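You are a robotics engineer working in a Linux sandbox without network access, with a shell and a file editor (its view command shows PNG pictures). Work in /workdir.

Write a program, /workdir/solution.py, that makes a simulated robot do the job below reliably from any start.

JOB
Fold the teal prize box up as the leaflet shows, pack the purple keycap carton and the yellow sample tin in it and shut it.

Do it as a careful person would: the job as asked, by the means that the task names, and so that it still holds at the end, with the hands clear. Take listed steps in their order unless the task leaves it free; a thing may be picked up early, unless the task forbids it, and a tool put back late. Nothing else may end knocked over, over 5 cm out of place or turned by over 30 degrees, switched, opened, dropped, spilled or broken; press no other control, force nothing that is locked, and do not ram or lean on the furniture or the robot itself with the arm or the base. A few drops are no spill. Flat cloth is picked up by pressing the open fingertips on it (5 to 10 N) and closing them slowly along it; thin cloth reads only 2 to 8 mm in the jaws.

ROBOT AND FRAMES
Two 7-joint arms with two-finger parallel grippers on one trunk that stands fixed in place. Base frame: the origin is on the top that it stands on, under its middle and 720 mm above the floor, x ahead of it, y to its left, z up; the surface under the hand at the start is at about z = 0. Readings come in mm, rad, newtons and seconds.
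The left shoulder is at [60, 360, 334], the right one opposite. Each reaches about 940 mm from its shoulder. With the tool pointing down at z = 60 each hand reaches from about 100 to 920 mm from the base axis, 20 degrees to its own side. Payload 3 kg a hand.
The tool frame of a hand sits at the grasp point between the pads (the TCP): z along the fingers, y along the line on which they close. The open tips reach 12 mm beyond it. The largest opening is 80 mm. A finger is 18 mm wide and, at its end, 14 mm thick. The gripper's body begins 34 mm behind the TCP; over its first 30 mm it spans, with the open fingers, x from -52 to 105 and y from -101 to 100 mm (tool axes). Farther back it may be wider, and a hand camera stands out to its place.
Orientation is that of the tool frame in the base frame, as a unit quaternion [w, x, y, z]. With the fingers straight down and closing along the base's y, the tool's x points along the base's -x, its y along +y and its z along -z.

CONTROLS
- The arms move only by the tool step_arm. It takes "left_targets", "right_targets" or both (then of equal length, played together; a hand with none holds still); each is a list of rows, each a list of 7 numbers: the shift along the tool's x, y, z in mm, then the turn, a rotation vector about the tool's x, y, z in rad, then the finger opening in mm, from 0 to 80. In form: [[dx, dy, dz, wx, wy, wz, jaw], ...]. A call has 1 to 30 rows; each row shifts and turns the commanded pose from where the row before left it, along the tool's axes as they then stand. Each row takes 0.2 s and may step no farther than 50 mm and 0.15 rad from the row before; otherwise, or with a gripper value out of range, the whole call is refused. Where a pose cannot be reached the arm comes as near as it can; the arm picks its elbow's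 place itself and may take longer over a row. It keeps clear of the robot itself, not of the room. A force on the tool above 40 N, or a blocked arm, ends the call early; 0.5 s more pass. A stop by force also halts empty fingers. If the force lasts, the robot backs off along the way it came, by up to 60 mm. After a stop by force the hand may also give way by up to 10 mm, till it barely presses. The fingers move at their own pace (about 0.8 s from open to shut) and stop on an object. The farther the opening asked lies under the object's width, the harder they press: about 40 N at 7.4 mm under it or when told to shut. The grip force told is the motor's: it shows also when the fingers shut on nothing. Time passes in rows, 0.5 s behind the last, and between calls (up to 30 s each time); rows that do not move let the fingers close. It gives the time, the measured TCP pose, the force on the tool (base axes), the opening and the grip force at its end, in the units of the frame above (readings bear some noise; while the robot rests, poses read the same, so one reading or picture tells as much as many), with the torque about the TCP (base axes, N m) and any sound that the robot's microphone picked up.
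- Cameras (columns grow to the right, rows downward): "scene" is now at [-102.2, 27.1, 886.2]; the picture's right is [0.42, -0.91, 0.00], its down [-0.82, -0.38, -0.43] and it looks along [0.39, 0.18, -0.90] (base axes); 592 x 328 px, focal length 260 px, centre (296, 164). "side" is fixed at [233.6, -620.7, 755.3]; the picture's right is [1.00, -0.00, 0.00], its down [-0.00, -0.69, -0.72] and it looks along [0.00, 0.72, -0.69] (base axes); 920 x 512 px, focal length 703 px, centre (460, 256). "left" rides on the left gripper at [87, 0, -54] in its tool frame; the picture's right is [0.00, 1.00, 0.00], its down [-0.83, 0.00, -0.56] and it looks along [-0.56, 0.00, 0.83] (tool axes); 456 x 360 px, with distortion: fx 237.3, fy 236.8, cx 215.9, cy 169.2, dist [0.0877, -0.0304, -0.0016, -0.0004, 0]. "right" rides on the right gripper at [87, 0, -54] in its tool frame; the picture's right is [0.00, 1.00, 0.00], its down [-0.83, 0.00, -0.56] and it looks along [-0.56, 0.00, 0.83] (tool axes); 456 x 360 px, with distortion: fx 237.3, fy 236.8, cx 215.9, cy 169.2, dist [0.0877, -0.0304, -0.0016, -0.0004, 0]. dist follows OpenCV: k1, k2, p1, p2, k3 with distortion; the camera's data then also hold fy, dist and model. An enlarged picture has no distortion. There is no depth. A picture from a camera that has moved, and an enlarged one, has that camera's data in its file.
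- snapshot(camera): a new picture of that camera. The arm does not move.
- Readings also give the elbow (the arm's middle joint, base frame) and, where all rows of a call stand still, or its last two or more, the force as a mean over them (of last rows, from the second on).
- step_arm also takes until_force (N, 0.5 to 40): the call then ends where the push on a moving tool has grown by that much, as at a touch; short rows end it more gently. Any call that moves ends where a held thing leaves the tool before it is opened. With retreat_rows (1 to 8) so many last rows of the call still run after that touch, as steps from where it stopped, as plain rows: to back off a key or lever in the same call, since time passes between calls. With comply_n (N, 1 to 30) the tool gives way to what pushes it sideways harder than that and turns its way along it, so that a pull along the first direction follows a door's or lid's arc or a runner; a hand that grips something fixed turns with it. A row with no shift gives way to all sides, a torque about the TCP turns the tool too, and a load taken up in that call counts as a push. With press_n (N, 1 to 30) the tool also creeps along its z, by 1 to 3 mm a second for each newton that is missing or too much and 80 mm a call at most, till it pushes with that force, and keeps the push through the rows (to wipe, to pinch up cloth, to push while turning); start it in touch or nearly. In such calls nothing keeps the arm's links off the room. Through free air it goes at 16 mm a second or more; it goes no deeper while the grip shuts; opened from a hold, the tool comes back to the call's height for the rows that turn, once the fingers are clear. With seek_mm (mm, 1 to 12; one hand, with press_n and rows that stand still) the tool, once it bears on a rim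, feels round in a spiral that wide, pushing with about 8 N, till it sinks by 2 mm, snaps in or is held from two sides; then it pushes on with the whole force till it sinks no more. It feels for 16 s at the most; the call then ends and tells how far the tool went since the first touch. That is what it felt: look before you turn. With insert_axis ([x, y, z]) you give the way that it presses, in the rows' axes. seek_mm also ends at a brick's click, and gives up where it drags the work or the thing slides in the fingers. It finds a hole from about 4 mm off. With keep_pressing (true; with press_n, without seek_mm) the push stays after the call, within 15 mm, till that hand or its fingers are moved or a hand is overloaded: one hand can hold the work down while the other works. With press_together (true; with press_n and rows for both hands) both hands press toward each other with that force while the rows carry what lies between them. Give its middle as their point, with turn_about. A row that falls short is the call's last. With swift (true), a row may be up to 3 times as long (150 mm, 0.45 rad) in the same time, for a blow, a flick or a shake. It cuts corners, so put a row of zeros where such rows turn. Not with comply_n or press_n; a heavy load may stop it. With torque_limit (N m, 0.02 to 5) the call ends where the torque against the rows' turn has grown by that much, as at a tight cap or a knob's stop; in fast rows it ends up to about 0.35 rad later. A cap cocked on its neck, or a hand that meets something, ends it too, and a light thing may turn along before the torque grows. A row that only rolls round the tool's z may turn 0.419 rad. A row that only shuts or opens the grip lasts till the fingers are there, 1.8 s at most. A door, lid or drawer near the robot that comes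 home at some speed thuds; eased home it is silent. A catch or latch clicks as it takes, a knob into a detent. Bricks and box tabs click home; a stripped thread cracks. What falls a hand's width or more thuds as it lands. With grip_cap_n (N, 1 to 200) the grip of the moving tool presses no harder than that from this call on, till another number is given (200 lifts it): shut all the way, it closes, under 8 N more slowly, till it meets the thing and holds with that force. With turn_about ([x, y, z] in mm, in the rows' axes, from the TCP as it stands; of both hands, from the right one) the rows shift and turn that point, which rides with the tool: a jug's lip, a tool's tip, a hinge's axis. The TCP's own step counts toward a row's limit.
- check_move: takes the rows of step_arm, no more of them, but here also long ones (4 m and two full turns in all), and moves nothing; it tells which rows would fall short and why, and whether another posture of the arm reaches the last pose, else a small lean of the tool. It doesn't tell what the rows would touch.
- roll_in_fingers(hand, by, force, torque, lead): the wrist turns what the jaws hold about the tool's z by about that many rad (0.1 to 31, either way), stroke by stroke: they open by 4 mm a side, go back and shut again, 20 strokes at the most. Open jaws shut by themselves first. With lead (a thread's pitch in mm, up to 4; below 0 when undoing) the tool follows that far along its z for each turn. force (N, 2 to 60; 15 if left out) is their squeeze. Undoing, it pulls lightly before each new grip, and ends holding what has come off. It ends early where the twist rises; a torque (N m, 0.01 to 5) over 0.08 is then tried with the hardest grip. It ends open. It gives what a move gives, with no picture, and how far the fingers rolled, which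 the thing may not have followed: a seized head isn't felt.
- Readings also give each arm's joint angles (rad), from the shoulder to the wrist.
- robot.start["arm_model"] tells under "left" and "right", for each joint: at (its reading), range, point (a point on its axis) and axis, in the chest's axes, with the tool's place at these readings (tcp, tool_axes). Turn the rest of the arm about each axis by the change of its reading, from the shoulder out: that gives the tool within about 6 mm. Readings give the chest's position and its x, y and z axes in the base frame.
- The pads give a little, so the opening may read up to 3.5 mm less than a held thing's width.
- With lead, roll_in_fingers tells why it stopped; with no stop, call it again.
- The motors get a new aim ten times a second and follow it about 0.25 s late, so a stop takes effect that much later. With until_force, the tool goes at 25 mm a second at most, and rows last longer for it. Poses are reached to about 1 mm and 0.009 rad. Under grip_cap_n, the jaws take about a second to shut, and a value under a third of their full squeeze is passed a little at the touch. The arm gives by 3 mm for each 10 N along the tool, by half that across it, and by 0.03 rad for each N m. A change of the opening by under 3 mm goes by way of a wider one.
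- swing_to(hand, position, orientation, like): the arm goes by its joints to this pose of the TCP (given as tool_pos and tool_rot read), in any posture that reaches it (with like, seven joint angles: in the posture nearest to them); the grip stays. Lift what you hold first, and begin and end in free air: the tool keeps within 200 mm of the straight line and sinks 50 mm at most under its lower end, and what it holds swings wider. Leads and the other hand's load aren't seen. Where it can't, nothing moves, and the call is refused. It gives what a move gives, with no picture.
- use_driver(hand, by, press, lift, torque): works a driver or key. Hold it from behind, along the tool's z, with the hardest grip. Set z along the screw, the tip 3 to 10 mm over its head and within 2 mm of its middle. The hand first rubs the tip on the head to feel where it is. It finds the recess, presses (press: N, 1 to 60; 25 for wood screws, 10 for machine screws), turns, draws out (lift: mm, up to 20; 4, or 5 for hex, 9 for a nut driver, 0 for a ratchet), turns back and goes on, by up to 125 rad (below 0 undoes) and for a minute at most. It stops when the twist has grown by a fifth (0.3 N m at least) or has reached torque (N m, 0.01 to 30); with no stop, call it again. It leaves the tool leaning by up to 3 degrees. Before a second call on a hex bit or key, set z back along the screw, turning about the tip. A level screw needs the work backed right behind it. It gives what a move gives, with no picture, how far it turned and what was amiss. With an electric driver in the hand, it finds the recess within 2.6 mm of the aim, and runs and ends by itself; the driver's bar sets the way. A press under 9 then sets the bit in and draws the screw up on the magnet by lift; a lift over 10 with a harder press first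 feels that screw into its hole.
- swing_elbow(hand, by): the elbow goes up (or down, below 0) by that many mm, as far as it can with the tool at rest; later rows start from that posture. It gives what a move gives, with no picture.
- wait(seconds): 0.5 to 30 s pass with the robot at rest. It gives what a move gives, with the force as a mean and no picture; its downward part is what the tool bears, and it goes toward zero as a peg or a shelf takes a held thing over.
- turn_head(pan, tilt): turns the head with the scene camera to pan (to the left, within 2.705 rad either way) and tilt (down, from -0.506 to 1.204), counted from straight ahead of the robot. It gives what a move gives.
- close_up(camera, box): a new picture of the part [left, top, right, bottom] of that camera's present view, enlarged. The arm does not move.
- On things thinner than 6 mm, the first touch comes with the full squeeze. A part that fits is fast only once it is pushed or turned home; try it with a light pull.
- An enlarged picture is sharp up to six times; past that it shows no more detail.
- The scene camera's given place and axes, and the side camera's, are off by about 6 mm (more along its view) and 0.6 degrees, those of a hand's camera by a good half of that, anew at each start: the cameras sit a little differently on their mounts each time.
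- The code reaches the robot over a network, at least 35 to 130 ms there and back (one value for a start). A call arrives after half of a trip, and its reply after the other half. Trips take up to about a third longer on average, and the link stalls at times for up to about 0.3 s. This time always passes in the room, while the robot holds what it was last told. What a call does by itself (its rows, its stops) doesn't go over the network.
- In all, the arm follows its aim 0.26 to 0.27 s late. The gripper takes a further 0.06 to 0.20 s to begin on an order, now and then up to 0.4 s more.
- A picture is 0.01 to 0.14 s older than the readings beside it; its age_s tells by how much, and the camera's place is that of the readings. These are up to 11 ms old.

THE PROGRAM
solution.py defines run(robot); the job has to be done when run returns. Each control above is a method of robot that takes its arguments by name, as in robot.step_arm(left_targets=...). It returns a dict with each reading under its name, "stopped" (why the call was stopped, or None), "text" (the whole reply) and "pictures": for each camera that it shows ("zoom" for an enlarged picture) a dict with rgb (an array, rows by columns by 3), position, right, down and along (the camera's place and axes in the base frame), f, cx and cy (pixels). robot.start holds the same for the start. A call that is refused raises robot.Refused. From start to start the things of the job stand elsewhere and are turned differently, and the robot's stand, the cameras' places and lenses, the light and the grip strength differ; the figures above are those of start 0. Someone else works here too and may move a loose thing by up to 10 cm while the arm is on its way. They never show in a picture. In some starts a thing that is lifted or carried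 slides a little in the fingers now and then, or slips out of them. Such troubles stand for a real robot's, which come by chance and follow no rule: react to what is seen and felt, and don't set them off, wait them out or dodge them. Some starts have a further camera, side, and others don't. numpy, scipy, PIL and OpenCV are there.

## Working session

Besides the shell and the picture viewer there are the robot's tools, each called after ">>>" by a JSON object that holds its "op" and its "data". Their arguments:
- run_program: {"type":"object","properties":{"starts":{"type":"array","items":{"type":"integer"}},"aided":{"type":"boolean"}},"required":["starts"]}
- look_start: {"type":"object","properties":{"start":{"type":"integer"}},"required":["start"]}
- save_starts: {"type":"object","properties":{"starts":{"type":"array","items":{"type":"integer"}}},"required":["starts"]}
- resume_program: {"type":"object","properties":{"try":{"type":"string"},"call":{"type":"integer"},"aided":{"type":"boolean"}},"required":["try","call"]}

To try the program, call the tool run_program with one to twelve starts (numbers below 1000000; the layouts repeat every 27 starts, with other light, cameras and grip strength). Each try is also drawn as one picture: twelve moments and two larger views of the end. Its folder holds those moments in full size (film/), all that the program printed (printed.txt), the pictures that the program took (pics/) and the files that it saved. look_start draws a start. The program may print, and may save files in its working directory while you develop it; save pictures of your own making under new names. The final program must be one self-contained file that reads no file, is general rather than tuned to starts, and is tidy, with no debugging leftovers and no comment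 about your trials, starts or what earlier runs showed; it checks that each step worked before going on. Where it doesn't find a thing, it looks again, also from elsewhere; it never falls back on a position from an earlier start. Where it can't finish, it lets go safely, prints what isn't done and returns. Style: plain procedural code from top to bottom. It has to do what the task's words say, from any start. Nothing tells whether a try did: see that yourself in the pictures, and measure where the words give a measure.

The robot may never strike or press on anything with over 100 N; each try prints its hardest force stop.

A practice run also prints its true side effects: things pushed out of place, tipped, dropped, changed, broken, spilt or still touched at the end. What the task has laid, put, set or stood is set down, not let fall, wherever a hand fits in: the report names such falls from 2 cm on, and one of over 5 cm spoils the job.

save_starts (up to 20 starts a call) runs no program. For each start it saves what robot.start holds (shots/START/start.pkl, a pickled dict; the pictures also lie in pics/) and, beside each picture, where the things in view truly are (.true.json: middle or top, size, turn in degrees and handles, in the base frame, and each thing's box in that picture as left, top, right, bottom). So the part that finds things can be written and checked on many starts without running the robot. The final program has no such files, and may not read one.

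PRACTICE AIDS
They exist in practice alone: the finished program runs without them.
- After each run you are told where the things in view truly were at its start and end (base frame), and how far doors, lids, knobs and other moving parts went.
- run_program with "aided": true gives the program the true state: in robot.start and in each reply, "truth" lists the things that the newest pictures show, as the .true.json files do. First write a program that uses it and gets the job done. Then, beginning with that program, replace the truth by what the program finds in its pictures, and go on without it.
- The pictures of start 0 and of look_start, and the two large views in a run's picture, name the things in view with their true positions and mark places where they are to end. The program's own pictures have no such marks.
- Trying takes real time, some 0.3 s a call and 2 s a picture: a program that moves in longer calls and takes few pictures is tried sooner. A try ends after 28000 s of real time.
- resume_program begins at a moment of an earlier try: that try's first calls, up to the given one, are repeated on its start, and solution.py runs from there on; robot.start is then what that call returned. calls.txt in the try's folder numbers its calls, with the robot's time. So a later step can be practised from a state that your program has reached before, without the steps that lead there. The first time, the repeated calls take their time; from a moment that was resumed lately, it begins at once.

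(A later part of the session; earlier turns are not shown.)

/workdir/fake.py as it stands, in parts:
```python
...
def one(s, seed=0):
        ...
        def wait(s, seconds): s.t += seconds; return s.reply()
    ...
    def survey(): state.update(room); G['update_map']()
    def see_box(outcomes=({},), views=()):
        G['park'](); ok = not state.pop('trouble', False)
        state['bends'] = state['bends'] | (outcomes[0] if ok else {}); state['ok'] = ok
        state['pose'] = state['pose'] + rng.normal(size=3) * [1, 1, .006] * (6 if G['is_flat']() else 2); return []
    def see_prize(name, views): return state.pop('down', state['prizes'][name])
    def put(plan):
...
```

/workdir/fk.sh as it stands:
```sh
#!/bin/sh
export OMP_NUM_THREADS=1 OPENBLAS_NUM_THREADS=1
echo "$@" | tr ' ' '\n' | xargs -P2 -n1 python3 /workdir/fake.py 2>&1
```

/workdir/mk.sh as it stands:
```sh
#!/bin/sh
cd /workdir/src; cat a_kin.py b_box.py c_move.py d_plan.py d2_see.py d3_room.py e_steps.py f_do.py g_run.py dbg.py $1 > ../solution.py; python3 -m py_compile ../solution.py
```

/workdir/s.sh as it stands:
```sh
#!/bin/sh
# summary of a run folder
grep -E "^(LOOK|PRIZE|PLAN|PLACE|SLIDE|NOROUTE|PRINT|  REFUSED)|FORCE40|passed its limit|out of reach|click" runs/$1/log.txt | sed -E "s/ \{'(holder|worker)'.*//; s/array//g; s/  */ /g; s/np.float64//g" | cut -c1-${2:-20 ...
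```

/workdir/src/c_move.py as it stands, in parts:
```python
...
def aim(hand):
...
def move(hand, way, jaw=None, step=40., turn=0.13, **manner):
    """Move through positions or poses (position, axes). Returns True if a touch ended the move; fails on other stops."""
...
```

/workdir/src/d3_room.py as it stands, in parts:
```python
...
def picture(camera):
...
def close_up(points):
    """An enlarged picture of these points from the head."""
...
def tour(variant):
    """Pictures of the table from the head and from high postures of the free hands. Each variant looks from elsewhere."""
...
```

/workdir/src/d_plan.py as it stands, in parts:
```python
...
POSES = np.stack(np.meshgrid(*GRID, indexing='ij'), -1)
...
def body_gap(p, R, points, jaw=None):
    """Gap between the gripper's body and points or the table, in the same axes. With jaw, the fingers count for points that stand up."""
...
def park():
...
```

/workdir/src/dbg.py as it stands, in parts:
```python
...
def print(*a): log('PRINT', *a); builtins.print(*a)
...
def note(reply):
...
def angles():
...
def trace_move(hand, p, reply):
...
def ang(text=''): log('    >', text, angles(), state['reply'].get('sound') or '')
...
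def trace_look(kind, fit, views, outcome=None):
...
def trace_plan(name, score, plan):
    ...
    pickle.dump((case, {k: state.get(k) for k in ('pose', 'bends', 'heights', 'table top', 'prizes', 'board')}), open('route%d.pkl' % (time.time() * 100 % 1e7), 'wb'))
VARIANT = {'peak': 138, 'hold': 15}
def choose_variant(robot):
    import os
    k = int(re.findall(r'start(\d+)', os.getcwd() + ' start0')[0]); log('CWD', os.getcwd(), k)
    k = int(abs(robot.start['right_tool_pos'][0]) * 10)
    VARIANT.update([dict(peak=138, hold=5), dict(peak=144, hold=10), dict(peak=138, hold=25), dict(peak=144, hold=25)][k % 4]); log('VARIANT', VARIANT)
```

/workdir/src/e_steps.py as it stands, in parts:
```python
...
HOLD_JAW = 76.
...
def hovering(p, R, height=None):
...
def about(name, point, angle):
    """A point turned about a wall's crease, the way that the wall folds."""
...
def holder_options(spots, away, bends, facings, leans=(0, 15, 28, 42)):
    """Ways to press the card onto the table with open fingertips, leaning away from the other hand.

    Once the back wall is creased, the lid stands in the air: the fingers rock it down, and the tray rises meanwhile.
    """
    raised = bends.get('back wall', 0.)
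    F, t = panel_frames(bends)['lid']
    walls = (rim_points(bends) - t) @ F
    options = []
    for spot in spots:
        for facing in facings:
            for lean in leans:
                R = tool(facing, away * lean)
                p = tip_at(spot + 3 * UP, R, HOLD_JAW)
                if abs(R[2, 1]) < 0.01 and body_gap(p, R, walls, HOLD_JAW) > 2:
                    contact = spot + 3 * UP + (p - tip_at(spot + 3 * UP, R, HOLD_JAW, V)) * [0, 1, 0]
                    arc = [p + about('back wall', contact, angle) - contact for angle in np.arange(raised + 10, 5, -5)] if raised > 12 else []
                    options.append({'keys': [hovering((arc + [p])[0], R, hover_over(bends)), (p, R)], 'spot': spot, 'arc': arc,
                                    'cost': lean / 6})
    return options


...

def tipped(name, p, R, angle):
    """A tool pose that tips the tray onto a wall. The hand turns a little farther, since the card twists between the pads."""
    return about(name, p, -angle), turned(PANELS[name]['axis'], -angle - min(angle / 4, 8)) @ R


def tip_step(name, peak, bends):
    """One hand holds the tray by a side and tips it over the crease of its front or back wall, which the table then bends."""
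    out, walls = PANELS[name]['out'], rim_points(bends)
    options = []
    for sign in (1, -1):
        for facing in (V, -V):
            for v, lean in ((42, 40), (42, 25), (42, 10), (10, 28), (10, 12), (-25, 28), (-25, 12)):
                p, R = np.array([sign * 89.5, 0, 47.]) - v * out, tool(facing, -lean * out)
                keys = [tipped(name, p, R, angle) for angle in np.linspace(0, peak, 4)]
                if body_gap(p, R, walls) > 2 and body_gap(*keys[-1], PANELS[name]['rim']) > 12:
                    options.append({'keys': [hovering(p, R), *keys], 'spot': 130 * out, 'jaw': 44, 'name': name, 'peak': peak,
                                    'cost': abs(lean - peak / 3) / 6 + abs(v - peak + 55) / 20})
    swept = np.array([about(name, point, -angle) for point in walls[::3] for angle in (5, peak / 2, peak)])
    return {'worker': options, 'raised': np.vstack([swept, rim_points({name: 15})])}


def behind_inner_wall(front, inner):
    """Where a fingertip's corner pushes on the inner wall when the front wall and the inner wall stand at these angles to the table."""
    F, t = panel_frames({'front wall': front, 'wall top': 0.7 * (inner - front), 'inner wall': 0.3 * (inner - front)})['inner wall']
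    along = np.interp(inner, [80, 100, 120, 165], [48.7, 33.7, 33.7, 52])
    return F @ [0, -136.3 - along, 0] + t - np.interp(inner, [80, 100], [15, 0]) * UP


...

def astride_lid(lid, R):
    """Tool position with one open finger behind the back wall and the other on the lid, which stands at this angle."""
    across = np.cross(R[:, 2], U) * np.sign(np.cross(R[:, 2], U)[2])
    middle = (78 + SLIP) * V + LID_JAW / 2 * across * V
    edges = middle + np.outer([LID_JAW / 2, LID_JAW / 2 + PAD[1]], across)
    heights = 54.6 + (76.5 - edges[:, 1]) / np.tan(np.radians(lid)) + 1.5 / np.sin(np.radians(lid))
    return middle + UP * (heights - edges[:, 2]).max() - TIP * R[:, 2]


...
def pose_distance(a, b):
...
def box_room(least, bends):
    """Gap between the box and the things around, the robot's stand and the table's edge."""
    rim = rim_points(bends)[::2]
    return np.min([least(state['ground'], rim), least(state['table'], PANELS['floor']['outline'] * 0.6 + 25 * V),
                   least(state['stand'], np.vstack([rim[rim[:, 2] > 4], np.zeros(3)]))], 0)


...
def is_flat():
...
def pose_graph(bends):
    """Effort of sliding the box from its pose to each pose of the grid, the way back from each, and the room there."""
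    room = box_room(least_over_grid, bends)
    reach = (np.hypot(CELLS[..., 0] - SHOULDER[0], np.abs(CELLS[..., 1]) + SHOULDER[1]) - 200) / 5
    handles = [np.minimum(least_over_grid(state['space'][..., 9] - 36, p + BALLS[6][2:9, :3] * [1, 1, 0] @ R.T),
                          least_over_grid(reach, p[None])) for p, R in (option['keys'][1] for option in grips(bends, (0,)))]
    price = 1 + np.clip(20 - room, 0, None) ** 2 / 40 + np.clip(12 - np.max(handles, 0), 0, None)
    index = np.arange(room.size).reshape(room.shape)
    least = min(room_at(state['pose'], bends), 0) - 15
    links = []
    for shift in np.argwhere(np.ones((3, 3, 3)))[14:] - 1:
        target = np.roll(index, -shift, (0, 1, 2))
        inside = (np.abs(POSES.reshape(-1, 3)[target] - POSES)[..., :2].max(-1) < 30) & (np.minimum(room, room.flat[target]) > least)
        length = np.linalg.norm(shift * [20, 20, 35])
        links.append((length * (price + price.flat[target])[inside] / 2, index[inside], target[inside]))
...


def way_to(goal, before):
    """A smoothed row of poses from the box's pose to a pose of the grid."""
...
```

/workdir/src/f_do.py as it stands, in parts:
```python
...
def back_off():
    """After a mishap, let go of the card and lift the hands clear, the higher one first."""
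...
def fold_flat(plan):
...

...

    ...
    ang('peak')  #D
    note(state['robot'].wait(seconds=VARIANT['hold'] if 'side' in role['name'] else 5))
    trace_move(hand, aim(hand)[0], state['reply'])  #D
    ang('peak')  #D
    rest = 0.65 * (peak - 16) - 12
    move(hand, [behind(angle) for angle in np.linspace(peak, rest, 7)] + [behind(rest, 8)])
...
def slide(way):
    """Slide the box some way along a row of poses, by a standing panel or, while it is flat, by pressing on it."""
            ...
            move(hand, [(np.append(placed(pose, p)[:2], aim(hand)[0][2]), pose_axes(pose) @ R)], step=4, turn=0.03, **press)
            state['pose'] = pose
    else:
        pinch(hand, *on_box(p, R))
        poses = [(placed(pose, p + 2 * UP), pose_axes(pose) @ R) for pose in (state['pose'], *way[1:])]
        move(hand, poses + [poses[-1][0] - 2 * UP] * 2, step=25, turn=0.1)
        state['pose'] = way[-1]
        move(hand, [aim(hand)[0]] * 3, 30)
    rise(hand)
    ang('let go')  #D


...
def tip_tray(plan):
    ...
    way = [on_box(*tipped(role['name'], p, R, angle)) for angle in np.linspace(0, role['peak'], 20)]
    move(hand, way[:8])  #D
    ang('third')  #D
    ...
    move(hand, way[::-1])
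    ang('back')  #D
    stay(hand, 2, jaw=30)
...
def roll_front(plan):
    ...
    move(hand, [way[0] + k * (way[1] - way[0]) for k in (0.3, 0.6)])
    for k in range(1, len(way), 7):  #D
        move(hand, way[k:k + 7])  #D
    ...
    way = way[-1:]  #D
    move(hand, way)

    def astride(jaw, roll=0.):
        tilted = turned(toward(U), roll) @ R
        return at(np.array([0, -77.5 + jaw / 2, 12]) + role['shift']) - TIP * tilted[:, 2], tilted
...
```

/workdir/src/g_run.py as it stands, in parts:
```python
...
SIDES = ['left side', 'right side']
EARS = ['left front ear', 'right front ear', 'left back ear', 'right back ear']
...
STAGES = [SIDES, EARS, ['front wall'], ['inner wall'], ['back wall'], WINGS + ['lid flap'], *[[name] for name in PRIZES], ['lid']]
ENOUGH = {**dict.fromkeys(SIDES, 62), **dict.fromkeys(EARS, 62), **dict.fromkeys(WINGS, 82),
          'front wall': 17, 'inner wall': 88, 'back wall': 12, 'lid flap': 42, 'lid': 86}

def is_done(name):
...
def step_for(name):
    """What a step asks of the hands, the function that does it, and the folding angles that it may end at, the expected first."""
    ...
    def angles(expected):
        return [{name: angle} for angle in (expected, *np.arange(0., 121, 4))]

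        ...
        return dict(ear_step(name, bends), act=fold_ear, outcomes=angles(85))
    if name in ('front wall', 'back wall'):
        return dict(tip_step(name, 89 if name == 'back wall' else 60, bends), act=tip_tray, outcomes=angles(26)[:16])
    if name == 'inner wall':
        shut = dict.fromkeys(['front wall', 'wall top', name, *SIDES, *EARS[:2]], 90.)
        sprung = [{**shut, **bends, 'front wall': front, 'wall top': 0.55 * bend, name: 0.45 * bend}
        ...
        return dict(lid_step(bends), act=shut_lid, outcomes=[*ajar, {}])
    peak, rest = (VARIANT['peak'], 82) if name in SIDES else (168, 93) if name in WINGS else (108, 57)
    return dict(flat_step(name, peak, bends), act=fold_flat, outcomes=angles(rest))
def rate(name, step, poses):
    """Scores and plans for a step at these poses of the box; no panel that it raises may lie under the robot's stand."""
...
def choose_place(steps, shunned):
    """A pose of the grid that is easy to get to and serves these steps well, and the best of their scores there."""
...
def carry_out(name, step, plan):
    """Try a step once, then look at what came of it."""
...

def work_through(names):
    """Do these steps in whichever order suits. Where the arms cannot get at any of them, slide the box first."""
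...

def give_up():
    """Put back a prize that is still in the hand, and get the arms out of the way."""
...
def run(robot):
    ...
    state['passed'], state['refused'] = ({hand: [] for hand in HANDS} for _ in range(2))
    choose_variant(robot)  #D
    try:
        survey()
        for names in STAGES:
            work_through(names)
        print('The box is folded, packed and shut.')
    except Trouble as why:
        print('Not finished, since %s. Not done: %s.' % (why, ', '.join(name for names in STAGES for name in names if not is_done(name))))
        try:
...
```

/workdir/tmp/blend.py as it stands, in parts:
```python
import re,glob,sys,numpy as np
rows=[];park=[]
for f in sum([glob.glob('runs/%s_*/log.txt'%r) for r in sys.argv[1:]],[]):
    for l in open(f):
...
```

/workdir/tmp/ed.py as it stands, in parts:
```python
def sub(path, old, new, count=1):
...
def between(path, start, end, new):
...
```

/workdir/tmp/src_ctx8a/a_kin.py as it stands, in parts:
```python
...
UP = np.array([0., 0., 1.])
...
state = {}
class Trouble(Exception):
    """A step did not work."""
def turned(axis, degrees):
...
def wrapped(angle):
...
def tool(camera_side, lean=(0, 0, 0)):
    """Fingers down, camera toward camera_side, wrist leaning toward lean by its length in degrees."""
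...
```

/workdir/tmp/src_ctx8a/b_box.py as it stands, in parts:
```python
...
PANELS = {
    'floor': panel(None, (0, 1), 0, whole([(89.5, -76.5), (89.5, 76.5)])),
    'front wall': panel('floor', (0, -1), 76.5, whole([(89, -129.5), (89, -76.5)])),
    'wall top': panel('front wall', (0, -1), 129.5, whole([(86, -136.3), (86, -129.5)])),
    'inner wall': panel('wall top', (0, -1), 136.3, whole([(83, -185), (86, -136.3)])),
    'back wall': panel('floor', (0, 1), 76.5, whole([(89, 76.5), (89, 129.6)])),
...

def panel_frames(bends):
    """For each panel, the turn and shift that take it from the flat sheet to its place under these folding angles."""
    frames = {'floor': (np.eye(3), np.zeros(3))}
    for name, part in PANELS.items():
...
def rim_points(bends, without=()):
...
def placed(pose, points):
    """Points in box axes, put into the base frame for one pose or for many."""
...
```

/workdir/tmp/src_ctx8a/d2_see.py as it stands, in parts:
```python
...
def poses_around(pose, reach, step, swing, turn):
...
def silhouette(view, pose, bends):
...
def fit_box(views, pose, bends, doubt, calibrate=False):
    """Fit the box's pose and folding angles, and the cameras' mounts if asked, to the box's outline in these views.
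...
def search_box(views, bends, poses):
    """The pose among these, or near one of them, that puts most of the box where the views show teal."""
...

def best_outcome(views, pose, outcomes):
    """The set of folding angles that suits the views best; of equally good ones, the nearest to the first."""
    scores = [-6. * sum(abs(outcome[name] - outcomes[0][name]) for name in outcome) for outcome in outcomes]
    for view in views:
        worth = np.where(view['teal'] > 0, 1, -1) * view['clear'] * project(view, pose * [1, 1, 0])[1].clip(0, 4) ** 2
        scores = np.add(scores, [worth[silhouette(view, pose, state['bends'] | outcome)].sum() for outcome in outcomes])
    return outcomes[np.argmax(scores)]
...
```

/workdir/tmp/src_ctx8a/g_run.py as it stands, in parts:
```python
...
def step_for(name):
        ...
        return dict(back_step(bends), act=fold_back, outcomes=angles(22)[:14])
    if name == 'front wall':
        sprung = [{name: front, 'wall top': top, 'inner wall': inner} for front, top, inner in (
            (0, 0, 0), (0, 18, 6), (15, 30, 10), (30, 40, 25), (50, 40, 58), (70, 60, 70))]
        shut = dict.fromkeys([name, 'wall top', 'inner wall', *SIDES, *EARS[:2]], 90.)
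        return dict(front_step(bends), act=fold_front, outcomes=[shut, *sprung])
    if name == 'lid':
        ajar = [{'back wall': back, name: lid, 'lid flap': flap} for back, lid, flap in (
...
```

View /workdir/tmp/v.png

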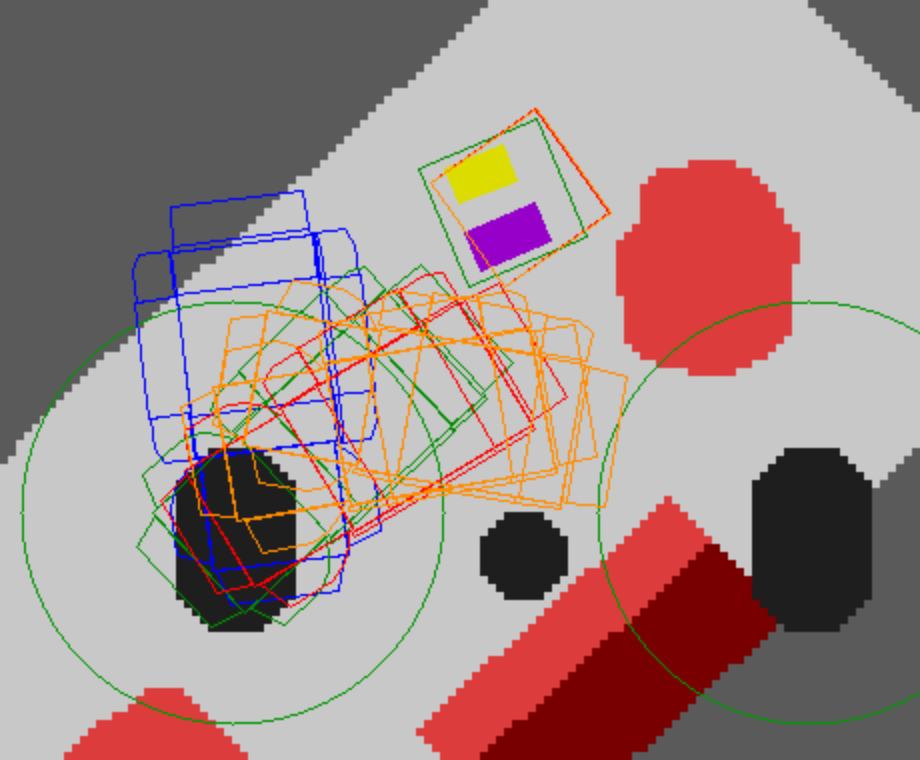

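```bash
cd /workdir && ./s.sh 062_start0 130 | head -17; for r in 062_start9 062_start23 061_start2; do ./s.sh $r 130 | head -9 | grep -E "SLIDE|park"; done; python3 tmp/blend.py 061 062 2>&1 | tail -12
```

```text
PLACE [280. 340. 90.] score 15 effort 251 room 20 free 5188
SLIDE right [-116. 102. 3.] 6 [265. 320. 100.]
LOOK 1 hover pic 8 share 1.00 len 644 moved [-1.9 0.6 0.2] err [0.3 0.6 0.3] 
LOOK 2 park pic 9 share 0.91 len 980 moved [6.5 5. 4. ] err [ 1.5 -0.4 -0. ] 
SLIDE left [-116. -102. 3.] 3 [280. 340. 90.]
LOOK 3 hover pic 10 share 1.00 len 378 moved [-1.6 -1.9 -0. ] err [-0.1 -2.3 -0.1] 
LOOK 4 park pic 11 share 0.99 len 994 moved [-12.2 14.9 8.9] err [ 1.6 -1.4 -0.1] 
SLIDE left [-116. -102. 3.] 2 [280. 340. 90.]
LOOK 5 hover pic 12 share 1.00 len 378 moved [-2. -0.6 -0. ] err [-0.4 -2. -0.2] 
LOOK 6 park pic 13 share 0.96 len 980 moved [-11.4 14.4 8.3] err [ 1.3 -1.8 0.3] 
SLIDE left [-116. -102. 3.] 2 [280. 340. 90.]
LOOK 7 hover pic 14 share 1.00 len 378 moved [-1.8 -0.6 -0. ] err [-0.5 -2.3 0.3] 
LOOK 8 park pic 15 share 0.93 len 980 moved [-10. 12.5 7.5] err [ 1.8 -1.8 0.5] 
SLIDE left [-116. -102. 3.] 2 [280. 340. 90.]
LOOK 9 hover pic 16 share 1.00 len 378 moved [-1.8 0. -0. ] err [ 0. -1.8 0.4] 
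LOOK 10 park pic 17 share 0.94 len 994 moved [-8.2 10.8 6.4] err [ 1.6 -1.4 0.4] 
PLAN left side 7 t 169.6 [269.2 331.8 96.4]
SLIDE left [-116. -102. 3.] 6 [ 260. -160. -180.]
LOOK 2 park pic 9 share 0.96 len 1344 moved [-10.2 15. 5. ] err [ 0.7 -1.1 -0. ] 
LOOK 4 park pic 14 share 0.96 len 1750 moved [3.3 2.4 0.2] err [ 1.2 -1.2 -0.1] {'LS': (84, 83, 80.4)}
SLIDE left left side 6 [ 280. -100. -220.]
SLIDE left [ 99. 203. 3.] 6 [200. 160. -40.]
LOOK 2 park pic 9 share 0.98 len 1372 moved [-11.6 -8.6 -4.4] err [-0.8 1.8 -0.4] 
SLIDE left [ 99. 203. 3.] 6 [280. 160. 0.]
LOOK 4 park pic 11 share 0.98 len 1344 moved [-9.5 -3.4 -4. ] err [0.5 0.6 0. ] 
LOOK 2 park pic 10 share 0.95 len 1722 moved [-0.5 0.4 -0.1] err [-0.7 -0. 0.3] {'LS': (0, 0, 0.0)}
LOOK 4 park pic 15 share 0.94 len 2800 moved [ 1.2 -1. -0.1] err [-0.2 -0.5 0.4] {'LS': (8, 8, 2.5)}
hover 0 61 [(0, [1.6, 1.9, 0.4]), (0.35, [1.6, 1.9, 0.4]), (0.5, [1.7, 2.0, 0.4]), (0.7, [2.1, 2.2, 0.4]), (1, [2.8, 2.6, 0.5])]
hover 600 92 [(0, [2.2, 1.9, 0.5]), (0.35, [1.6, 1.5, 0.4]), (0.5, [1.5, 1.4, 0.4]), (0.7, [1.4, 1.5, 0.4]), (1, [1.8, 1.7, 0.5])]
hover 2000 1 [(0, [1.7, 1.1, 0.2]), (0.35, [1.6, 0.2, 0.1]), (0.5, [1.5, 0.7, 0.1]), (0.7, [1.5, 1.4, 0.1]), (1, [1.4, 2.5, 0.0])]
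park 600 78 [(0, [2.4, 3.3, 1.0]), (0.35, [1.9, 2.7, 0.7]), (0.5, [1.7, 2.6, 0.6]), (0.7, [1.7, 2.6, 0.4]), (1, [2.0, 3.0, 0.4])]
park 2000 65 [(0, [1.7, 2.3, 0.4]), (0.35, [1.2, 1.8, 0.4]), (0.5, [1.2, 1.7, 0.4]), (0.7, [1.3, 1.5, 0.4]), (1, [1.7, 1.6, 0.5])]
```

```bash
cd /workdir && cp -r src tmp/src_ctx9a && PYTHONPATH=tmp python3 - <<'E'
from ed import *
# holders: only spots on the lid are rocked
between(e, "    raised = bends.get('back wall', 0.)\n    F, t = panel_frames(bends)['lid']", "        for facing in facings:\n            for lean in leans:",
'''    options = []
    for spot in spots:
        raised = bends.get('back wall', 0.) * (spot[1] > 77)
        F, t = panel_frames(bends)['lid' if raised else 'floor']
        walls = (rim_points(bends) - t) @ F
''')
between(e, "def tipped(name, p, R, angle):", "def behind_inner_wall",
'''def tipped(name, p, R, angle):
    """A tool pose that rides with the tray as it tips onto a wall."""
    return about(name, p, -angle), turned(PANELS[name]['axis'], -angle) @ R


def tip_step(name, peak, grips, bends):
    """One hand holds the tray by a side and tips it over the crease of its front or back wall, which the table then bends.

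    The front wall is too short for that, so the other hand holds it down.
    """
    out, walls = PANELS[name]['out'], rim_points(bends)
    swept = np.array([about(name, point, -angle) for point in walls for angle in (5, peak / 2, peak)])
    step = {'worker': [], 'raised': np.vstack([swept[::4], rim_points({name: 15})])}
    for cost, (v, lean) in enumerate(grips):
        for sign in (1, -1):
            for facing in (V, -V):
                p, R = np.array([sign * 89.5, v, 47.]), tool(facing, -lean * out)
                keys = [tipped(name, p, R, angle) for angle in np.linspace(0, peak, 4)]
                if body_gap(p, R, walls) > 2 and body_gap(*keys[-1], PANELS[name]['rim']) > 12:
                    step['worker'].append({'keys': [hovering(p, R), *keys], 'spot': 130 * out, 'jaw': 44, 'name': name, 'peak': peak, 'cost': cost})
    if name == 'front wall':
        step['holder'] = [option for option in holder_options([-115 * V, -120 * V], -V, bends, (V, -V), (22, 32, 42))
                          if body_gap(*option['keys'][1], swept, HOLD_JAW) > 1]
    return step


''')
sub(e, "    rim = rim_points(bends)[::2]\n    return np.min([least(state['ground'], rim),", "    rim = rim_points(bends)\n    return np.min([least(state['ground'], rim),")
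sub(e, "np.vstack([rim[rim[:, 2] > 4], np.zeros(3)]))], 0)", "np.vstack([rim[rim[:, 2] > 4][::2], np.zeros(3)]))], 0)")
sub(e, "price = 1 + np.clip(20 - room, 0, None) ** 2 / 40 +", "price = 1 + np.clip(20 - room, 0, None) ** 2 / 40 + 3 * np.clip(4 - room, 0, None) +")
sub(g, "    if name in ('front wall', 'back wall'):\n        return dict(tip_step(name, 89 if name == 'back wall' else 60, bends), act=tip_tray, outcomes=angles(26)[:16])\n",
'''    if name == 'front wall':
        return dict(tip_step(name, 52, [(48, 25), (48, 12), (48, 38), (20, 25), (20, 12)], bends), act=tip_tray, outcomes=angles(23))
    if name == 'back wall':
        return dict(tip_step(name, 83, [(-42, 25), (-42, 40), (-10, 28), (-42, 10), (-10, 12), (25, 28), (25, 12)], bends),
                    act=tip_tray, outcomes=angles(21))
''')
sub(g, "(expected, *np.arange(0., 121, 4))", "(expected, *np.arange(0., expected + 5, 4))")
sub(g, "(VARIANT['peak'], 82) if name in SIDES else (168, 93)", "(143, 81) if name in SIDES else (168, 94)")
sub(g, "'front wall': 17,", "'front wall': 14,")
sub(g, "    choose_variant(robot)  #D\n", "")
sub(f, "    note(state['robot'].wait(seconds=VARIANT['hold'] if 'side' in role['name'] else 5))\n    trace_move(hand, aim(hand)[0], state['reply'])  #D\n    ang('peak')  #D\n", "    note(state['robot'].wait(seconds=7))\n")
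between(f, "    move(hand, way[:8])  #D", "    ang('back')", "    move(hand, way)\n    ang('tipped')  #D\n    move(hand, way[::-1])\n")
between(f, "    for k in range(1, len(way), 7):  #D", "\n    def astride", "    move(hand, way[1:])\n")
sub(f, "            state['pose'] = pose\n    else:", """            state['pose'] = pose
        lag = np.clip(np.degrees(way[-1, 2] - way[0, 2]), -5, 5)
        move(hand, [(aim(hand)[0], turned(UP, lag) @ aim(hand)[1])], turn=0.03, **press)
    else:""")
sub(f, """        move(hand, poses + [poses[-1][0] - 2 * UP] * 2, step=25, turn=0.1)
        state['pose'] = way[-1]
""", """        try:
            move(hand, poses + [poses[-1][0] - 2 * UP] * 2, step=25, turn=0.1)
        finally:
            axes = aim(hand)[1] @ R.T
            state['pose'] = np.append((aim(hand)[0] - axes @ p)[:2], np.arctan2(axes[1, 0], axes[0, 0]))
""")
# seeing
sub(v, "def best_outcome(views, pose, outcomes):", "def best_outcome(views, pose, bends, outcomes):")
sub(v, """    scores = [-6. * sum(abs(outcome[name] - outcomes[0][name]) for name in outcome) for outcome in outcomes]""",
"""    scores = [-6. * sum(abs(angle - (bends | outcomes[0]).get(name, 0)) for name, angle in outcome.items()) for outcome in outcomes]""")
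sub(v, "silhouette(view, pose, state['bends'] | outcome)", "silhouette(view, pose, bends | outcome)")
between(r, "def see_box(", "def see_prize", '''def take_pose(pose, trust):
    """Take a newly seen pose of the box. If it is near the known one, both count."""
    change = np.append((pose - state['pose'])[:2], wrapped(pose[2] - state['pose'][2]))
    state['pose'] = state['pose'] + change * (trust if pose_distance(pose, state['pose']) < 9 else 1)


def fit_outcome(views, pose, bends, outcomes):
    """Fit the box to the views with the best of these changes to its folding angles."""
    for doubt in (20, 8, 8):
        outcome = best_outcome(views, pose, bends, outcomes)
        fit = fit_box(views, pose, bends | outcome, doubt)
        pose = fit['pose']
    trace_look('park', fit, views, outcome)  #D
    return dict(fit, bends=bends | outcome)


def see_box(outcomes=({},), views=()):
    """Get the arms out of the way and find the box again, and which of these sets of folding angles it has come to.

    If the outline does not fit well, another crease may have been bent by the way.
    """
    park()
    pose, bends = state['pose'], state['bends'] | outcomes[0]
    views = [close_up(placed(pose, np.vstack([rim_points(bends), rim_points(state['bends'])]))), *views]
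    for attempt in range(4):
        if attempt:
            views = views + tour(attempt - 2) if attempt > 1 else [views[0], picture('scene')]
            pose = search_box(views, bends, poses_around(state['pose'], 140, 20, 60 * attempt, 10))
        fit = fit_outcome(views, pose, state['bends'], outcomes)
        if 0.3 < fit['share'] < 0.8:
            loose = [name for name in PANELS if name != 'floor' and not (name in LOCKED and fit['bends'].get('wall top') == 90)]
            other = fit_outcome(views, fit['pose'], fit['bends'], [{}] + [{name: angle} for name in loose for angle in np.arange(0., 100, 7)])
            fit = other if other['share'] > fit['share'] + 0.1 else fit
        if fit['share'] > (0.6 if pose_distance(fit['pose'], state['pose']) < 20 else 0.75 - 0.05 * attempt) and fit['length'] > 300:
            take_pose(fit['pose'], 0.65)
            state['bends'] = fit['bends']
            return views
    raise Trouble('the box is not to be found')


def check_box(hands):
    """Look at the box once more from the hands above it."""
    views = [picture(hand) for hand in hands]
    fit = fit_box(views, state['pose'], state['bends'], 10)
    trace_look('hover', fit, views)  #D
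    if fit['length'] > 100 and fit['share'] < 0.45 or pose_distance(fit['pose'], state['pose']) > 20:
        raise Trouble('the box is not where it was')
    take_pose(fit['pose'], 0.5 if fit['length'] > 600 else 0.25)


''')
sub(b, "\n\ndef panel_frames", """LOCKED = ['front wall', 'wall top', 'inner wall', 'left side', 'right side', 'left front ear', 'right front ear']


def panel_frames""")
sub(g, "dict.fromkeys(['front wall', 'wall top', name, *SIDES, *EARS[:2]], 90.)", "dict.fromkeys(LOCKED, 90.)")
between(dbg, "VARIANT = {'peak'", "    VARIANT.update", "")
s=open(dbg).read(); s=s[:s.index("    VARIANT.update")]; open(dbg,'w').write(s)
E
cat tmp/ed.py; tail -5 src/dbg.py; sed -n 30,42p src/b_box.py; ./mk.sh
```

```text
def sub(path, old, new, count=1):
    s = open(path).read()
    assert old in s, (path, old[:60])
    open(path, 'w').write(s.replace(old, new, count) if count else s.replace(old, new))
def between(path, start, end, new):
    s = open(path).read()
    i = s.index(start); j = s.index(end, i) if end else len(s)
    open(path, 'w').write(s[:i] + new + s[j:])
a, b, c, p, v, r, e, f, g, dbg = ['/workdir/src/%s.py' % n for n in 'a_kin b_box c_move d_plan d2_see d3_room e_steps f_do g_run dbg'.split()]
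def trace_plan(name, score, plan):
    log('PLAN', name, round(score), 't', state['reply']['t'], state['pose'] * [1, 1, 57.3], {r: (plan[r]['hand'], plan[r]['spot'].round(), plan[r]['keys'][1][1][:, 0], plan[r]['keys'][1][1][:, 2]) for r in plan})
def trace_route(case):
    log('NOROUTE', case[0], [q.round(2).tolist() for q in case[1:]])
    pickle.dump((case, {k: state.get(k) for k in ('pose', 'bends', 'heights', 'table top', 'prizes', 'board')}), open('route%d.pkl' % (time.time() * 100 % 1e7), 'wb'))
    PANELS[word + ' side'] = panel('floor', (sign, 0), 89.5, [
        (sign * u, v) for u, v in ((89.5, -73), (142.5, -73), (142.5, 73), (89.5, 73))])
    PANELS[word + ' lid wing'] = panel('lid', (sign, 0), 85, [
        (sign * u, v) for u, v in ((85, 135), (100, 143), (117, 161), (128.5, 185), (128.5, 247), (85, 264))])
    for end, place in ((-1, ' front ear'), (1, ' back ear')):
        PANELS[word + place] = panel(word + ' side', (0, end), 73, [
            (sign * u, end * v) for u, v in ((92, 73), (139.5, 73), (139.5, 112), (130, 131.5), (92, 131.5))])
LOCKED = ['front wall', 'wall top', 'inner wall', 'left side', 'right side', 'left front ear', 'right front ear']


def panel_frames(bends):
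    """For each panel, the turn and shift that take it from the flat sheet to its place under these folding angles."""
    frames = {'floor': (np.eye(3), np.zeros(3))}
```

```bash
cd /workdir && PYTHONPATH=tmp python3 - <<'E'
from ed import *
between(g, "def work_through(names):", "def give_up", '''def undone():
    """The steps that are still to do, stage by stage."""
    stages = [[name for name in names if not is_done(name)] for names in STAGES]
    return [names for names in stages if names]


def work_through():
    """Do the steps of a stage in whichever order suits. Where the arms cannot get at any of them, slide the box first."""
    tries, goal, wanted, shunned = Counter(), None, 10., []
    for turn in range(100):
        if not undone():
            return
        steps = {name: step_for(name) for name in undone()[0] if tries[name] < 5}
        if not steps:
            break
        for name, step in steps.items():
            for option in step['worker'] + step.get('holder', []):
                option['cost'] = option.get('cost', 0) + state['random'].normal(0, 3 * min(tries[name], 2))
        rated = {name: rate(name, step, state['pose'][None])[0] for name, step in steps.items()}
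        name = max(rated, key=lambda name: rated[name][0])
        score, plan = rated[name]
        score -= 8 * sum(pose_distance(pose, state['pose']) < 45 for pose in shunned[1:])
        if score < wanted and (goal is None or pose_distance(POSES.reshape(-1, 3)[goal], state['pose']) < 15):
            shunned += [] if goal is None else [state['pose']]
            goal, best = choose_place(steps, shunned)
            wanted = min(best - 3, 4 if is_flat() else 12)
        if plan and score >= wanted:
            trace_plan(name, score, plan)  #D
            tries[name] += 1
            carry_out(name, steps[name], plan)
            goal, wanted, shunned = None, 10., [] if is_done(name) else shunned + [state['pose']]
            continue
        try:
            slide(way_to(goal, pose_graph(state['bends'])[1]))
        except Trouble as why:
            print('sliding the box: %s' % why)
            back_off()
            shunned.append(POSES.reshape(-1, 3)[goal])
            goal = None
        see_box()
    raise Trouble('a step would not work')


''')
sub(g, "        for names in STAGES:\n            work_through(names)\n", "        work_through()\n")
sub(g, "', '.join(name for names in STAGES for name in names if not is_done(name))", "', '.join(sum(undone(), []))")
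sub(a, "import re\n", "import re\nfrom collections import Counter\n")
E
./mk.sh; time ./fk.sh 5 0 2 23
```

```text
5 sim 1128 calls 577 cpu 50: ~201 ~170 LS14 ~135 RS20 RBE20 LBE11 ~135 LFE20 RFE19 ~114 FW14 ~46 IW20 ~68 BW22 ~346 LLW21 RLW15 ~226 LF21 ~147 PKC14 (-10, 26, 0) YST22 (0, 0, 0) ~178 L18 OK
0 sim 1307 calls 673 cpu 71: ~192 ~47 LS14 ~322 ~302 RS12 ~311 RBE22 RFE19 ~459 LBE20 LFE12 ~145 FW15 ~460 ~179 IW20 ~114 BW20 ~376 RLW19 ~39 LF18 ~322 ~19 ~67 ~11 ~32 LLW14 ~<sliding the box: no hand can take hold of the box to slide it> ~<sliding the box: no hand can take hold of the box to slide it> ~37 ~422 PKC22 (0, 0, 0) ~124 YST22 (0, 0, 0) ~459 L21 OK
2 sim 932 calls 480 cpu 36: LS19 ~191 RS17 LFE22 RFE21 ~150 LBE22 RBE20 FW13 IW20 BW22 ~246 LLW21 RLW21 LF17 ~122 PKC22 (0, 0, 0) ~66 YST21 (0, 0, 0) ~387 L22 OK
23 sim 1072 calls 550 cpu 49: ~184 ~123 LS17 RS11 RFE19 RBE17 ~163 LBE21 LFE17 ~94 FW18 ~113 IW21 ~203 BW17 LLW20 ~370 RLW22 ~213 LF21 ~89 PKC14 (10, 0, 0) YST21 (-10, 0, 0) ~409 L21 OK
real	2m1.460s
user	3m12.996s
sys	0m13.783s
```

>>> {"op": "run_program", "data": {"starts": [5,23,0,9], "aided": true}}

```text
start 5: the program crashed; ended at 700 s after 372 calls; force stops 0; side effects: none; picture: runs/063_start5/film.png
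truly, at the start (base frame, mm): teal prize box middle [57.0, -174.0, 2.0], turned -91.0 degrees; purple keycap carton middle [52.0, 176.0, 16.0], turned 4.0 degrees; teal prize box inside top [59.0, -174.0, 3.0], turned -91.0 degrees; yellow sample tin middle [134.0, 181.0, 16.0], turned 4.0 degrees; leaflet middle [588.0, -118.0, 133.0], turned -93.0 degrees; folded purple t-shirt middle [321.0, -631.0, 31.0], turned -89.0 degrees; folded purple t-shirt middle [314.0, -626.0, 10.0], turned -91.0 degrees; teal t-shirt middle [556.0, -639.0, 28.0]; teal prize box lid flap middle [352.0, -179.0, 2.0], turned to -0.0 degrees (shut 90.0, open 0.0); teal prize box right lid wing middle [260.0, -282.0, 2.0], turned to 0.0 degrees (shut 90.0, open 0.0); teal prize box left lid wing middle [263.0, -72.0, 2.0], turned to 0.0 degrees (shut 90.0, open 0.0); teal prize box right back ear middle [158.0, -292.0, 2.0], turned to 0.0 degrees (shut 90.0, open 0.0); teal prize box lid middle [258.0, -177.0, 2.0], turned to -0.0 degrees (shut 90.0, open 0.0)
truly, at the end (base frame, mm): teal prize box middle [280.0, -279.0, 2.0], turned 30.0 degrees; purple keycap carton middle [52.0, 176.0, 16.0], turned 4.0 degrees; teal prize box inside top [280.0, -278.0, 3.0], turned 30.0 degrees; yellow sample tin middle [134.0, 181.0, 16.0], turned 4.0 degrees; folded purple t-shirt middle [321.0, -631.0, 31.0], turned -89.0 degrees; folded purple t-shirt middle [314.0, -626.0, 10.0], turned -91.0 degrees
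truly, parts that move: teal prize box lid flap turns from 90 (shut) to 0 (open) degrees: -0 at the start, -0 to 0.1 on the way, 0.1 at the end; teal prize box right lid wing turns from 90 (shut) to 0 (open) degrees: 0 at the start, 0 to 0.2 on the way, 0.2 at the end; teal prize box left lid wing turns from 90 (shut) to 0 (open) degrees: 0 at the start, 0 to 0.4 on the way, 0.4 at the end; teal prize box right back ear turns from 90 (shut) to 0 (open) degrees: 0 at the start, -7.2 to 146.7 on the way, 85.3 at the end; teal prize box lid turns from 90 (shut) to 0 (open) degrees: -0 at the start, -0.5 to 0.2 on the way, 0.1 at the end; teal prize box left back ear turns from 90 (shut) to 0 (open) degrees: 0 at the start, -6 to 146.2 on the way, 84.8 at the end; teal prize box back wall turns from 90 (shut) to 0 (open) degrees: -0 at the start, -1.6 to 0.1 on the way, -0.1 at the end; teal prize box left side turns from 90 (shut) to 0 (open) degrees: -0 at the start, -0 to 137.6 on the way, 77.5 at the end
Traceback (most recent call last):
  File "solution.py", line 1886, in run
    work_through()
    ~~~~~~~~~~~~^^
  File "solution.py", line 1841, in work_through
    rated = {name: rate(name, step, state['pose'][None])[0] for name, step in steps.items()}
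                   ~~~~^^^^^^^^^^^^^^^^^^^^^^^^^^^^^^^^^
  File "solution.py", line 1773, in rate
    found = dict(zip(free, assignments(step, poses[free]))) if len(free) else {}
                           ~~~~~~~~~~~^^^^^^^^^^^^^^^^^^^
  File "solution.py", line 453, in assignments
    holding = ways(OTHER[worker], step['holder'], poses[open_poses], keep)
  File "solution.py", line 406, in ways
    R = pose_axes(poses)[:, None, None] @ np.array([[key[1] for key in option['keys']] for option in options])
        ~~~~~~~~~~~~~~~~~~~~~~~~~~~~~~~~^~~~~~~~~~~~~~~~~~~~~~~~~~~~~~~~~~~~~~~~~~~~~~~~~~~~~~~~~~~~~~~~~~~~~~
ValueError: matmul: Input operand 1 has a mismatch in its core dimension 0, with gufunc signature (n?,k),(k,m?)->(n?,m?) (size 0 is different from 3)

start 23: the program crashed; ended at 615 s after 336 calls; force stops 0; side effects: none; picture: runs/063_start23/film.png
truly, at the start (base frame, mm): teal prize box middle [121.0, 161.0, 2.0], turned -83.0 degrees; purple keycap carton middle [94.0, 625.0, 16.0], turned -34.0 degrees; teal prize box inside top [122.0, 161.0, 3.0], turned -83.0 degrees; yellow sample tin middle [162.0, 579.0, 16.0], turned -34.0 degrees; prizes board middle [121.0, 593.0, 4.0], turned -34.0 degrees; leaflet middle [648.0, 267.0, 133.0], turned -90.0 degrees; teal prize box right lid wing middle [336.0, 80.0, 2.0], turned to 0.0 degrees (shut 90.0, open 0.0); teal prize box lid flap middle [413.0, 195.0, 2.0], turned to -0.0 degrees (shut 90.0, open 0.0); orange t-shirt middle [358.0, 668.0, 28.0]; teal t-shirt middle [606.0, -289.0, 28.0]; teal prize box lid middle [321.0, 184.0, 2.0], turned to -0.0 degrees (shut 90.0, open 0.0); folded purple t-shirt middle [370.0, -281.0, 31.0], turned -89.0 degrees; teal prize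 box right back ear middle [236.0, 57.0, 2.0], turned to 0.0 degrees (shut 90.0, open 0.0); folded purple t-shirt middle [364.0, -276.0, 10.0], turned -91.0 degrees
truly, at the end (base frame, mm): teal prize box middle [340.0, 59.0, 2.0], turned 0.0 degrees; purple keycap carton middle [94.0, 625.0, 16.0], turned -34.0 degrees; teal prize box inside top [340.0, 61.0, 3.0], turned 0.0 degrees; yellow sample tin middle [162.0, 579.0, 16.0], turned -34.0 degrees; orange t-shirt middle [358.0, 668.0, 28.0]
truly, parts that move: teal prize box right lid wing turns from 90 (shut) to 0 (open) degrees: 0 at the start, 0 to 0.2 on the way, 0.2 at the end; teal prize box lid flap turns from 90 (shut) to 0 (open) degrees: -0 at the start, -0 to 0.2 on the way, 0.2 at the end; teal prize box lid turns from 90 (shut) to 0 (open) degrees: -0 at the start, -0.5 to 0.1 on the way, -0 at the end; teal prize box right back ear turns from 90 (shut) to 0 (open) degrees: 0 at the start, -3.5 to 145.5 on the way, 84.4 at the end; teal prize box left lid wing turns from 90 (shut) to 0 (open) degrees: 0 at the start, 0 to 0.3 on the way, 0.3 at the end; teal prize box left back ear turns from 90 (shut) to 0 (open) degrees: 0 at the start, -2.4 to 143.9 on the way, 83.8 at the end; teal prize box back wall turns from 90 (shut) to 0 (open) degrees: -0 at the start, -1.6 to 0.1 on the way, 0 at the end; teal prize box right side turns from 90 (shut) to 0 (open) degrees: -0 at the start, -0 to 136.3 on the way, 80.6 at the end
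Traceback (most recent call last):
  File "solution.py", line 1886, in run
    work_through()
    ~~~~~~~~~~~~^^
  File "solution.py", line 1841, in work_through
    rated = {name: rate(name, step, state['pose'][None])[0] for name, step in steps.items()}
                   ~~~~^^^^^^^^^^^^^^^^^^^^^^^^^^^^^^^^^
  File "solution.py", line 1773, in rate
    found = dict(zip(free, assignments(step, poses[free]))) if len(free) else {}
                           ~~~~~~~~~~~^^^^^^^^^^^^^^^^^^^
  File "solution.py", line 453, in assignments
    holding = ways(OTHER[worker], step['holder'], poses[open_poses], keep)
  File "solution.py", line 406, in ways
    R = pose_axes(poses)[:, None, None] @ np.array([[key[1] for key in option['keys']] for option in options])
        ~~~~~~~~~~~~~~~~~~~~~~~~~~~~~~~~^~~~~~~~~~~~~~~~~~~~~~~~~~~~~~~~~~~~~~~~~~~~~~~~~~~~~~~~~~~~~~~~~~~~~~
ValueError: matmul: Input operand 1 has a mismatch in its core dimension 0, with gufunc signature (n?,k),(k,m?)->(n?,m?) (size 0 is different from 3)

start 0: the program ran to its end; ended at 854 s after 471 calls; force stops 2, the hardest at 40 N; side effects: prize box on the floor; picture: runs/063_start0/film.png
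truly, at the start (base frame, mm): teal prize box middle [246.0, 215.0, 2.0], turned 149.0 degrees; purple keycap carton middle [407.0, 18.0, 16.0], turned 23.0 degrees; teal prize box inside top [245.0, 213.0, 3.0], turned 149.0 degrees; yellow sample tin middle [482.0, 50.0, 16.0], turned 23.0 degrees; prizes board middle [448.0, 23.0, 4.0], turned 23.0 degrees; teal prize box inner wall middle [329.0, 354.0, 2.0], turned to -0.0 degrees (shut 90.0, open 0.0); teal prize box wall top middle [314.0, 329.0, 2.0], turned to -0.0 degrees (shut 90.0, open 0.0); teal prize box left front ear middle [398.0, 243.0, 2.0], turned to -0.0 degrees (shut 90.0, open 0.0); teal prize box front wall middle [299.0, 303.0, 2.0], turned to -0.0 degrees (shut 90.0, open 0.0); teal prize box left side middle [345.0, 155.0, 2.0], turned to -0.0 degrees (shut 90.0, open 0.0); orange t-shirt middle [361.0, -231.0, 28.0]; teal prize box left back ear middle [292.0, 67.0, 2.0], turned to 0.0 degrees (shut 90.0, open 0.0); teal prize box right front ear middle [199.0, 362.0, 2.0], turned to -0.0 degrees (shut 90.0, open 0.0)
truly, at the end (base frame, mm): teal prize box middle [252.0, -669.0, -718.0], turned -111.0 degrees; purple keycap carton middle [407.0, 18.0, 16.0], turned 23.0 degrees; teal prize box inside top [254.0, -670.0, -717.0], turned -111.0 degrees; yellow sample tin middle [482.0, 50.0, 16.0], turned 23.0 degrees
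truly, parts that move: teal prize box inner wall turns from 90 (shut) to 0 (open) degrees: -0 at the start, -0 to 124 on the way, 99.9 at the end; teal prize box wall top turns from 90 (shut) to 0 (open) degrees: -0 at the start, -0.6 to 70.5 on the way, 53.5 at the end; teal prize box left front ear turns from 90 (shut) to 0 (open) degrees: -0 at the start, -2.7 to 143.5 on the way, 89.4 at the end; teal prize box front wall turns from 90 (shut) to 0 (open) degrees: -0 at the start, -1.3 to 90.7 on the way, 88.3 at the end; teal prize box left side turns from 90 (shut) to 0 (open) degrees: -0 at the start, -0.1 to 135.8 on the way, 87.6 at the end; teal prize box left back ear turns from 90 (shut) to 0 (open) degrees: 0 at the start, -10.4 to 145 on the way, 83 at the end; teal prize box right front ear turns from 90 (shut) to 0 (open) degrees: -0 at the start, -7.6 to 146.7 on the way, 89.4 at the end; teal prize box left lid wing turns from 90 (shut) to 0 (open) degrees: 0 at the start, 0 to 0.2 on the way, 0.2 at the end
sliding the box: the left hand was stopped or fell short
inner wall: the right hand was stopped or fell short
Not finished, since the arms have no free way. Not done: inner wall, back wall, left lid wing, right lid wing, lid flap, purple keycap carton, yellow sample tin, lid.

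start 9: the program crashed; ended at 650 s after 338 calls; force stops 0; side effects: none; picture: runs/063_start9/film.png
truly, at the start (base frame, mm): teal prize box middle [263.0, -258.0, 2.0], turned -147.0 degrees; purple keycap carton middle [168.0, 144.0, 16.0], turned 167.0 degrees; teal prize box inside top [264.0, -260.0, 3.0], turned -147.0 degrees; yellow sample tin middle [89.0, 163.0, 16.0], turned 167.0 degrees; teal prize box left lid wing middle [463.0, -373.0, 2.0], turned to 0.0 degrees (shut 90.0, open 0.0); teal prize box lid flap middle [423.0, -506.0, 2.0], turned to -0.0 degrees (shut 90.0, open 0.0); teal prize box lid middle [372.0, -428.0, 2.0], turned to 0.0 degrees (shut 90.0, open 0.0); leaflet middle [593.0, -135.0, 133.0], turned -97.0 degrees; teal prize box left back ear middle [416.0, -282.0, 2.0], turned to 0.0 degrees (shut 90.0, open 0.0); teal prize box back wall middle [319.0, -345.0, 2.0], turned to 0.0 degrees (shut 90.0, open 0.0); teal prize box right lid wing middle [286.0, -487.0, 2.0], turned to 0.0 degrees (shut 90.0, open 0.0); folded purple t-shirt middle [371.0, -681.0, 31.0], turned -89.0 degrees; teal t-shirt middle [606.0, -689.0, 28.0]; folded purple t-shirt middle [364.0, -676.0, 10.0], turned -91.0 degrees; teal prize box right back ear middle [221.0, -407.0, 2.0], turned to 0.0 degrees (shut 90.0, open 0.0); teal prize box left side middle [361.0, -196.0, 2.0], turned to -0.0 degrees (shut 90.0, open 0.0)
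truly, at the end (base frame, mm): teal prize box middle [260.0, -299.0, 2.0], turned 30.0 degrees; purple keycap carton middle [168.0, 144.0, 16.0], turned 167.0 degrees; teal prize box inside top [259.0, -297.0, 3.0], turned 30.0 degrees; yellow sample tin middle [89.0, 163.0, 16.0], turned 167.0 degrees; folded purple t-shirt middle [371.0, -681.0, 31.0], turned -89.0 degrees; folded purple t-shirt middle [364.0, -676.0, 10.0], turned -91.0 degrees
truly, parts that move: teal prize box left lid wing turns from 90 (shut) to 0 (open) degrees: 0 at the start, 0 to 0.4 on the way, 0.4 at the end; teal prize box lid flap turns from 90 (shut) to 0 (open) degrees: -0 at the start, -0 to 0.1 on the way, 0.1 at the end; teal prize box lid turns from 90 (shut) to 0 (open) degrees: 0 at the start, -0.5 to 0.1 on the way, -0 at the end; teal prize box left back ear turns from 90 (shut) to 0 (open) degrees: 0 at the start, -2.6 to 143.4 on the way, 81.7 at the end; teal prize box back wall turns from 90 (shut) to 0 (open) degrees: 0 at the start, -1.6 to 0.2 on the way, -0 at the end; teal prize box right lid wing turns from 90 (shut) to 0 (open) degrees: 0 at the start, 0 to 0.4 on the way, 0.3 at the end; teal prize box right back ear turns from 90 (shut) to 0 (open) degrees: 0 at the start, -7.9 to 146.2 on the way, 84.4 at the end; teal prize box left side turns from 90 (shut) to 0 (open) degrees: -0 at the start, -0 to 135.7 on the way, 80.2 at the end
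Traceback (most recent call last):
  File "solution.py", line 1886, in run
    work_through()
    ~~~~~~~~~~~~^^
  File "solution.py", line 1841, in work_through
    rated = {name: rate(name, step, state['pose'][None])[0] for name, step in steps.items()}
                   ~~~~^^^^^^^^^^^^^^^^^^^^^^^^^^^^^^^^^
  File "solution.py", line 1773, in rate
    found = dict(zip(free, assignments(step, poses[free]))) if len(free) else {}
                           ~~~~~~~~~~~^^^^^^^^^^^^^^^^^^^
  File "solution.py", line 453, in assignments
    holding = ways(OTHER[worker], step['holder'], poses[open_poses], keep)
  File "solution.py", line 406, in ways
    R = pose_axes(poses)[:, None, None] @ np.array([[key[1] for key in option['keys']] for option in options])
        ~~~~~~~~~~~~~~~~~~~~~~~~~~~~~~~~^~~~~~~~~~~~~~~~~~~~~~~~~~~~~~~~~~~~~~~~~~~~~~~~~~~~~~~~~~~~~~~~~~~~~~
ValueError: matmul: Input operand 1 has a mismatch in its core dimension 0, with gufunc signature (n?,k),(k,m?)->(n?,m?) (size 0 is different from 3)
```

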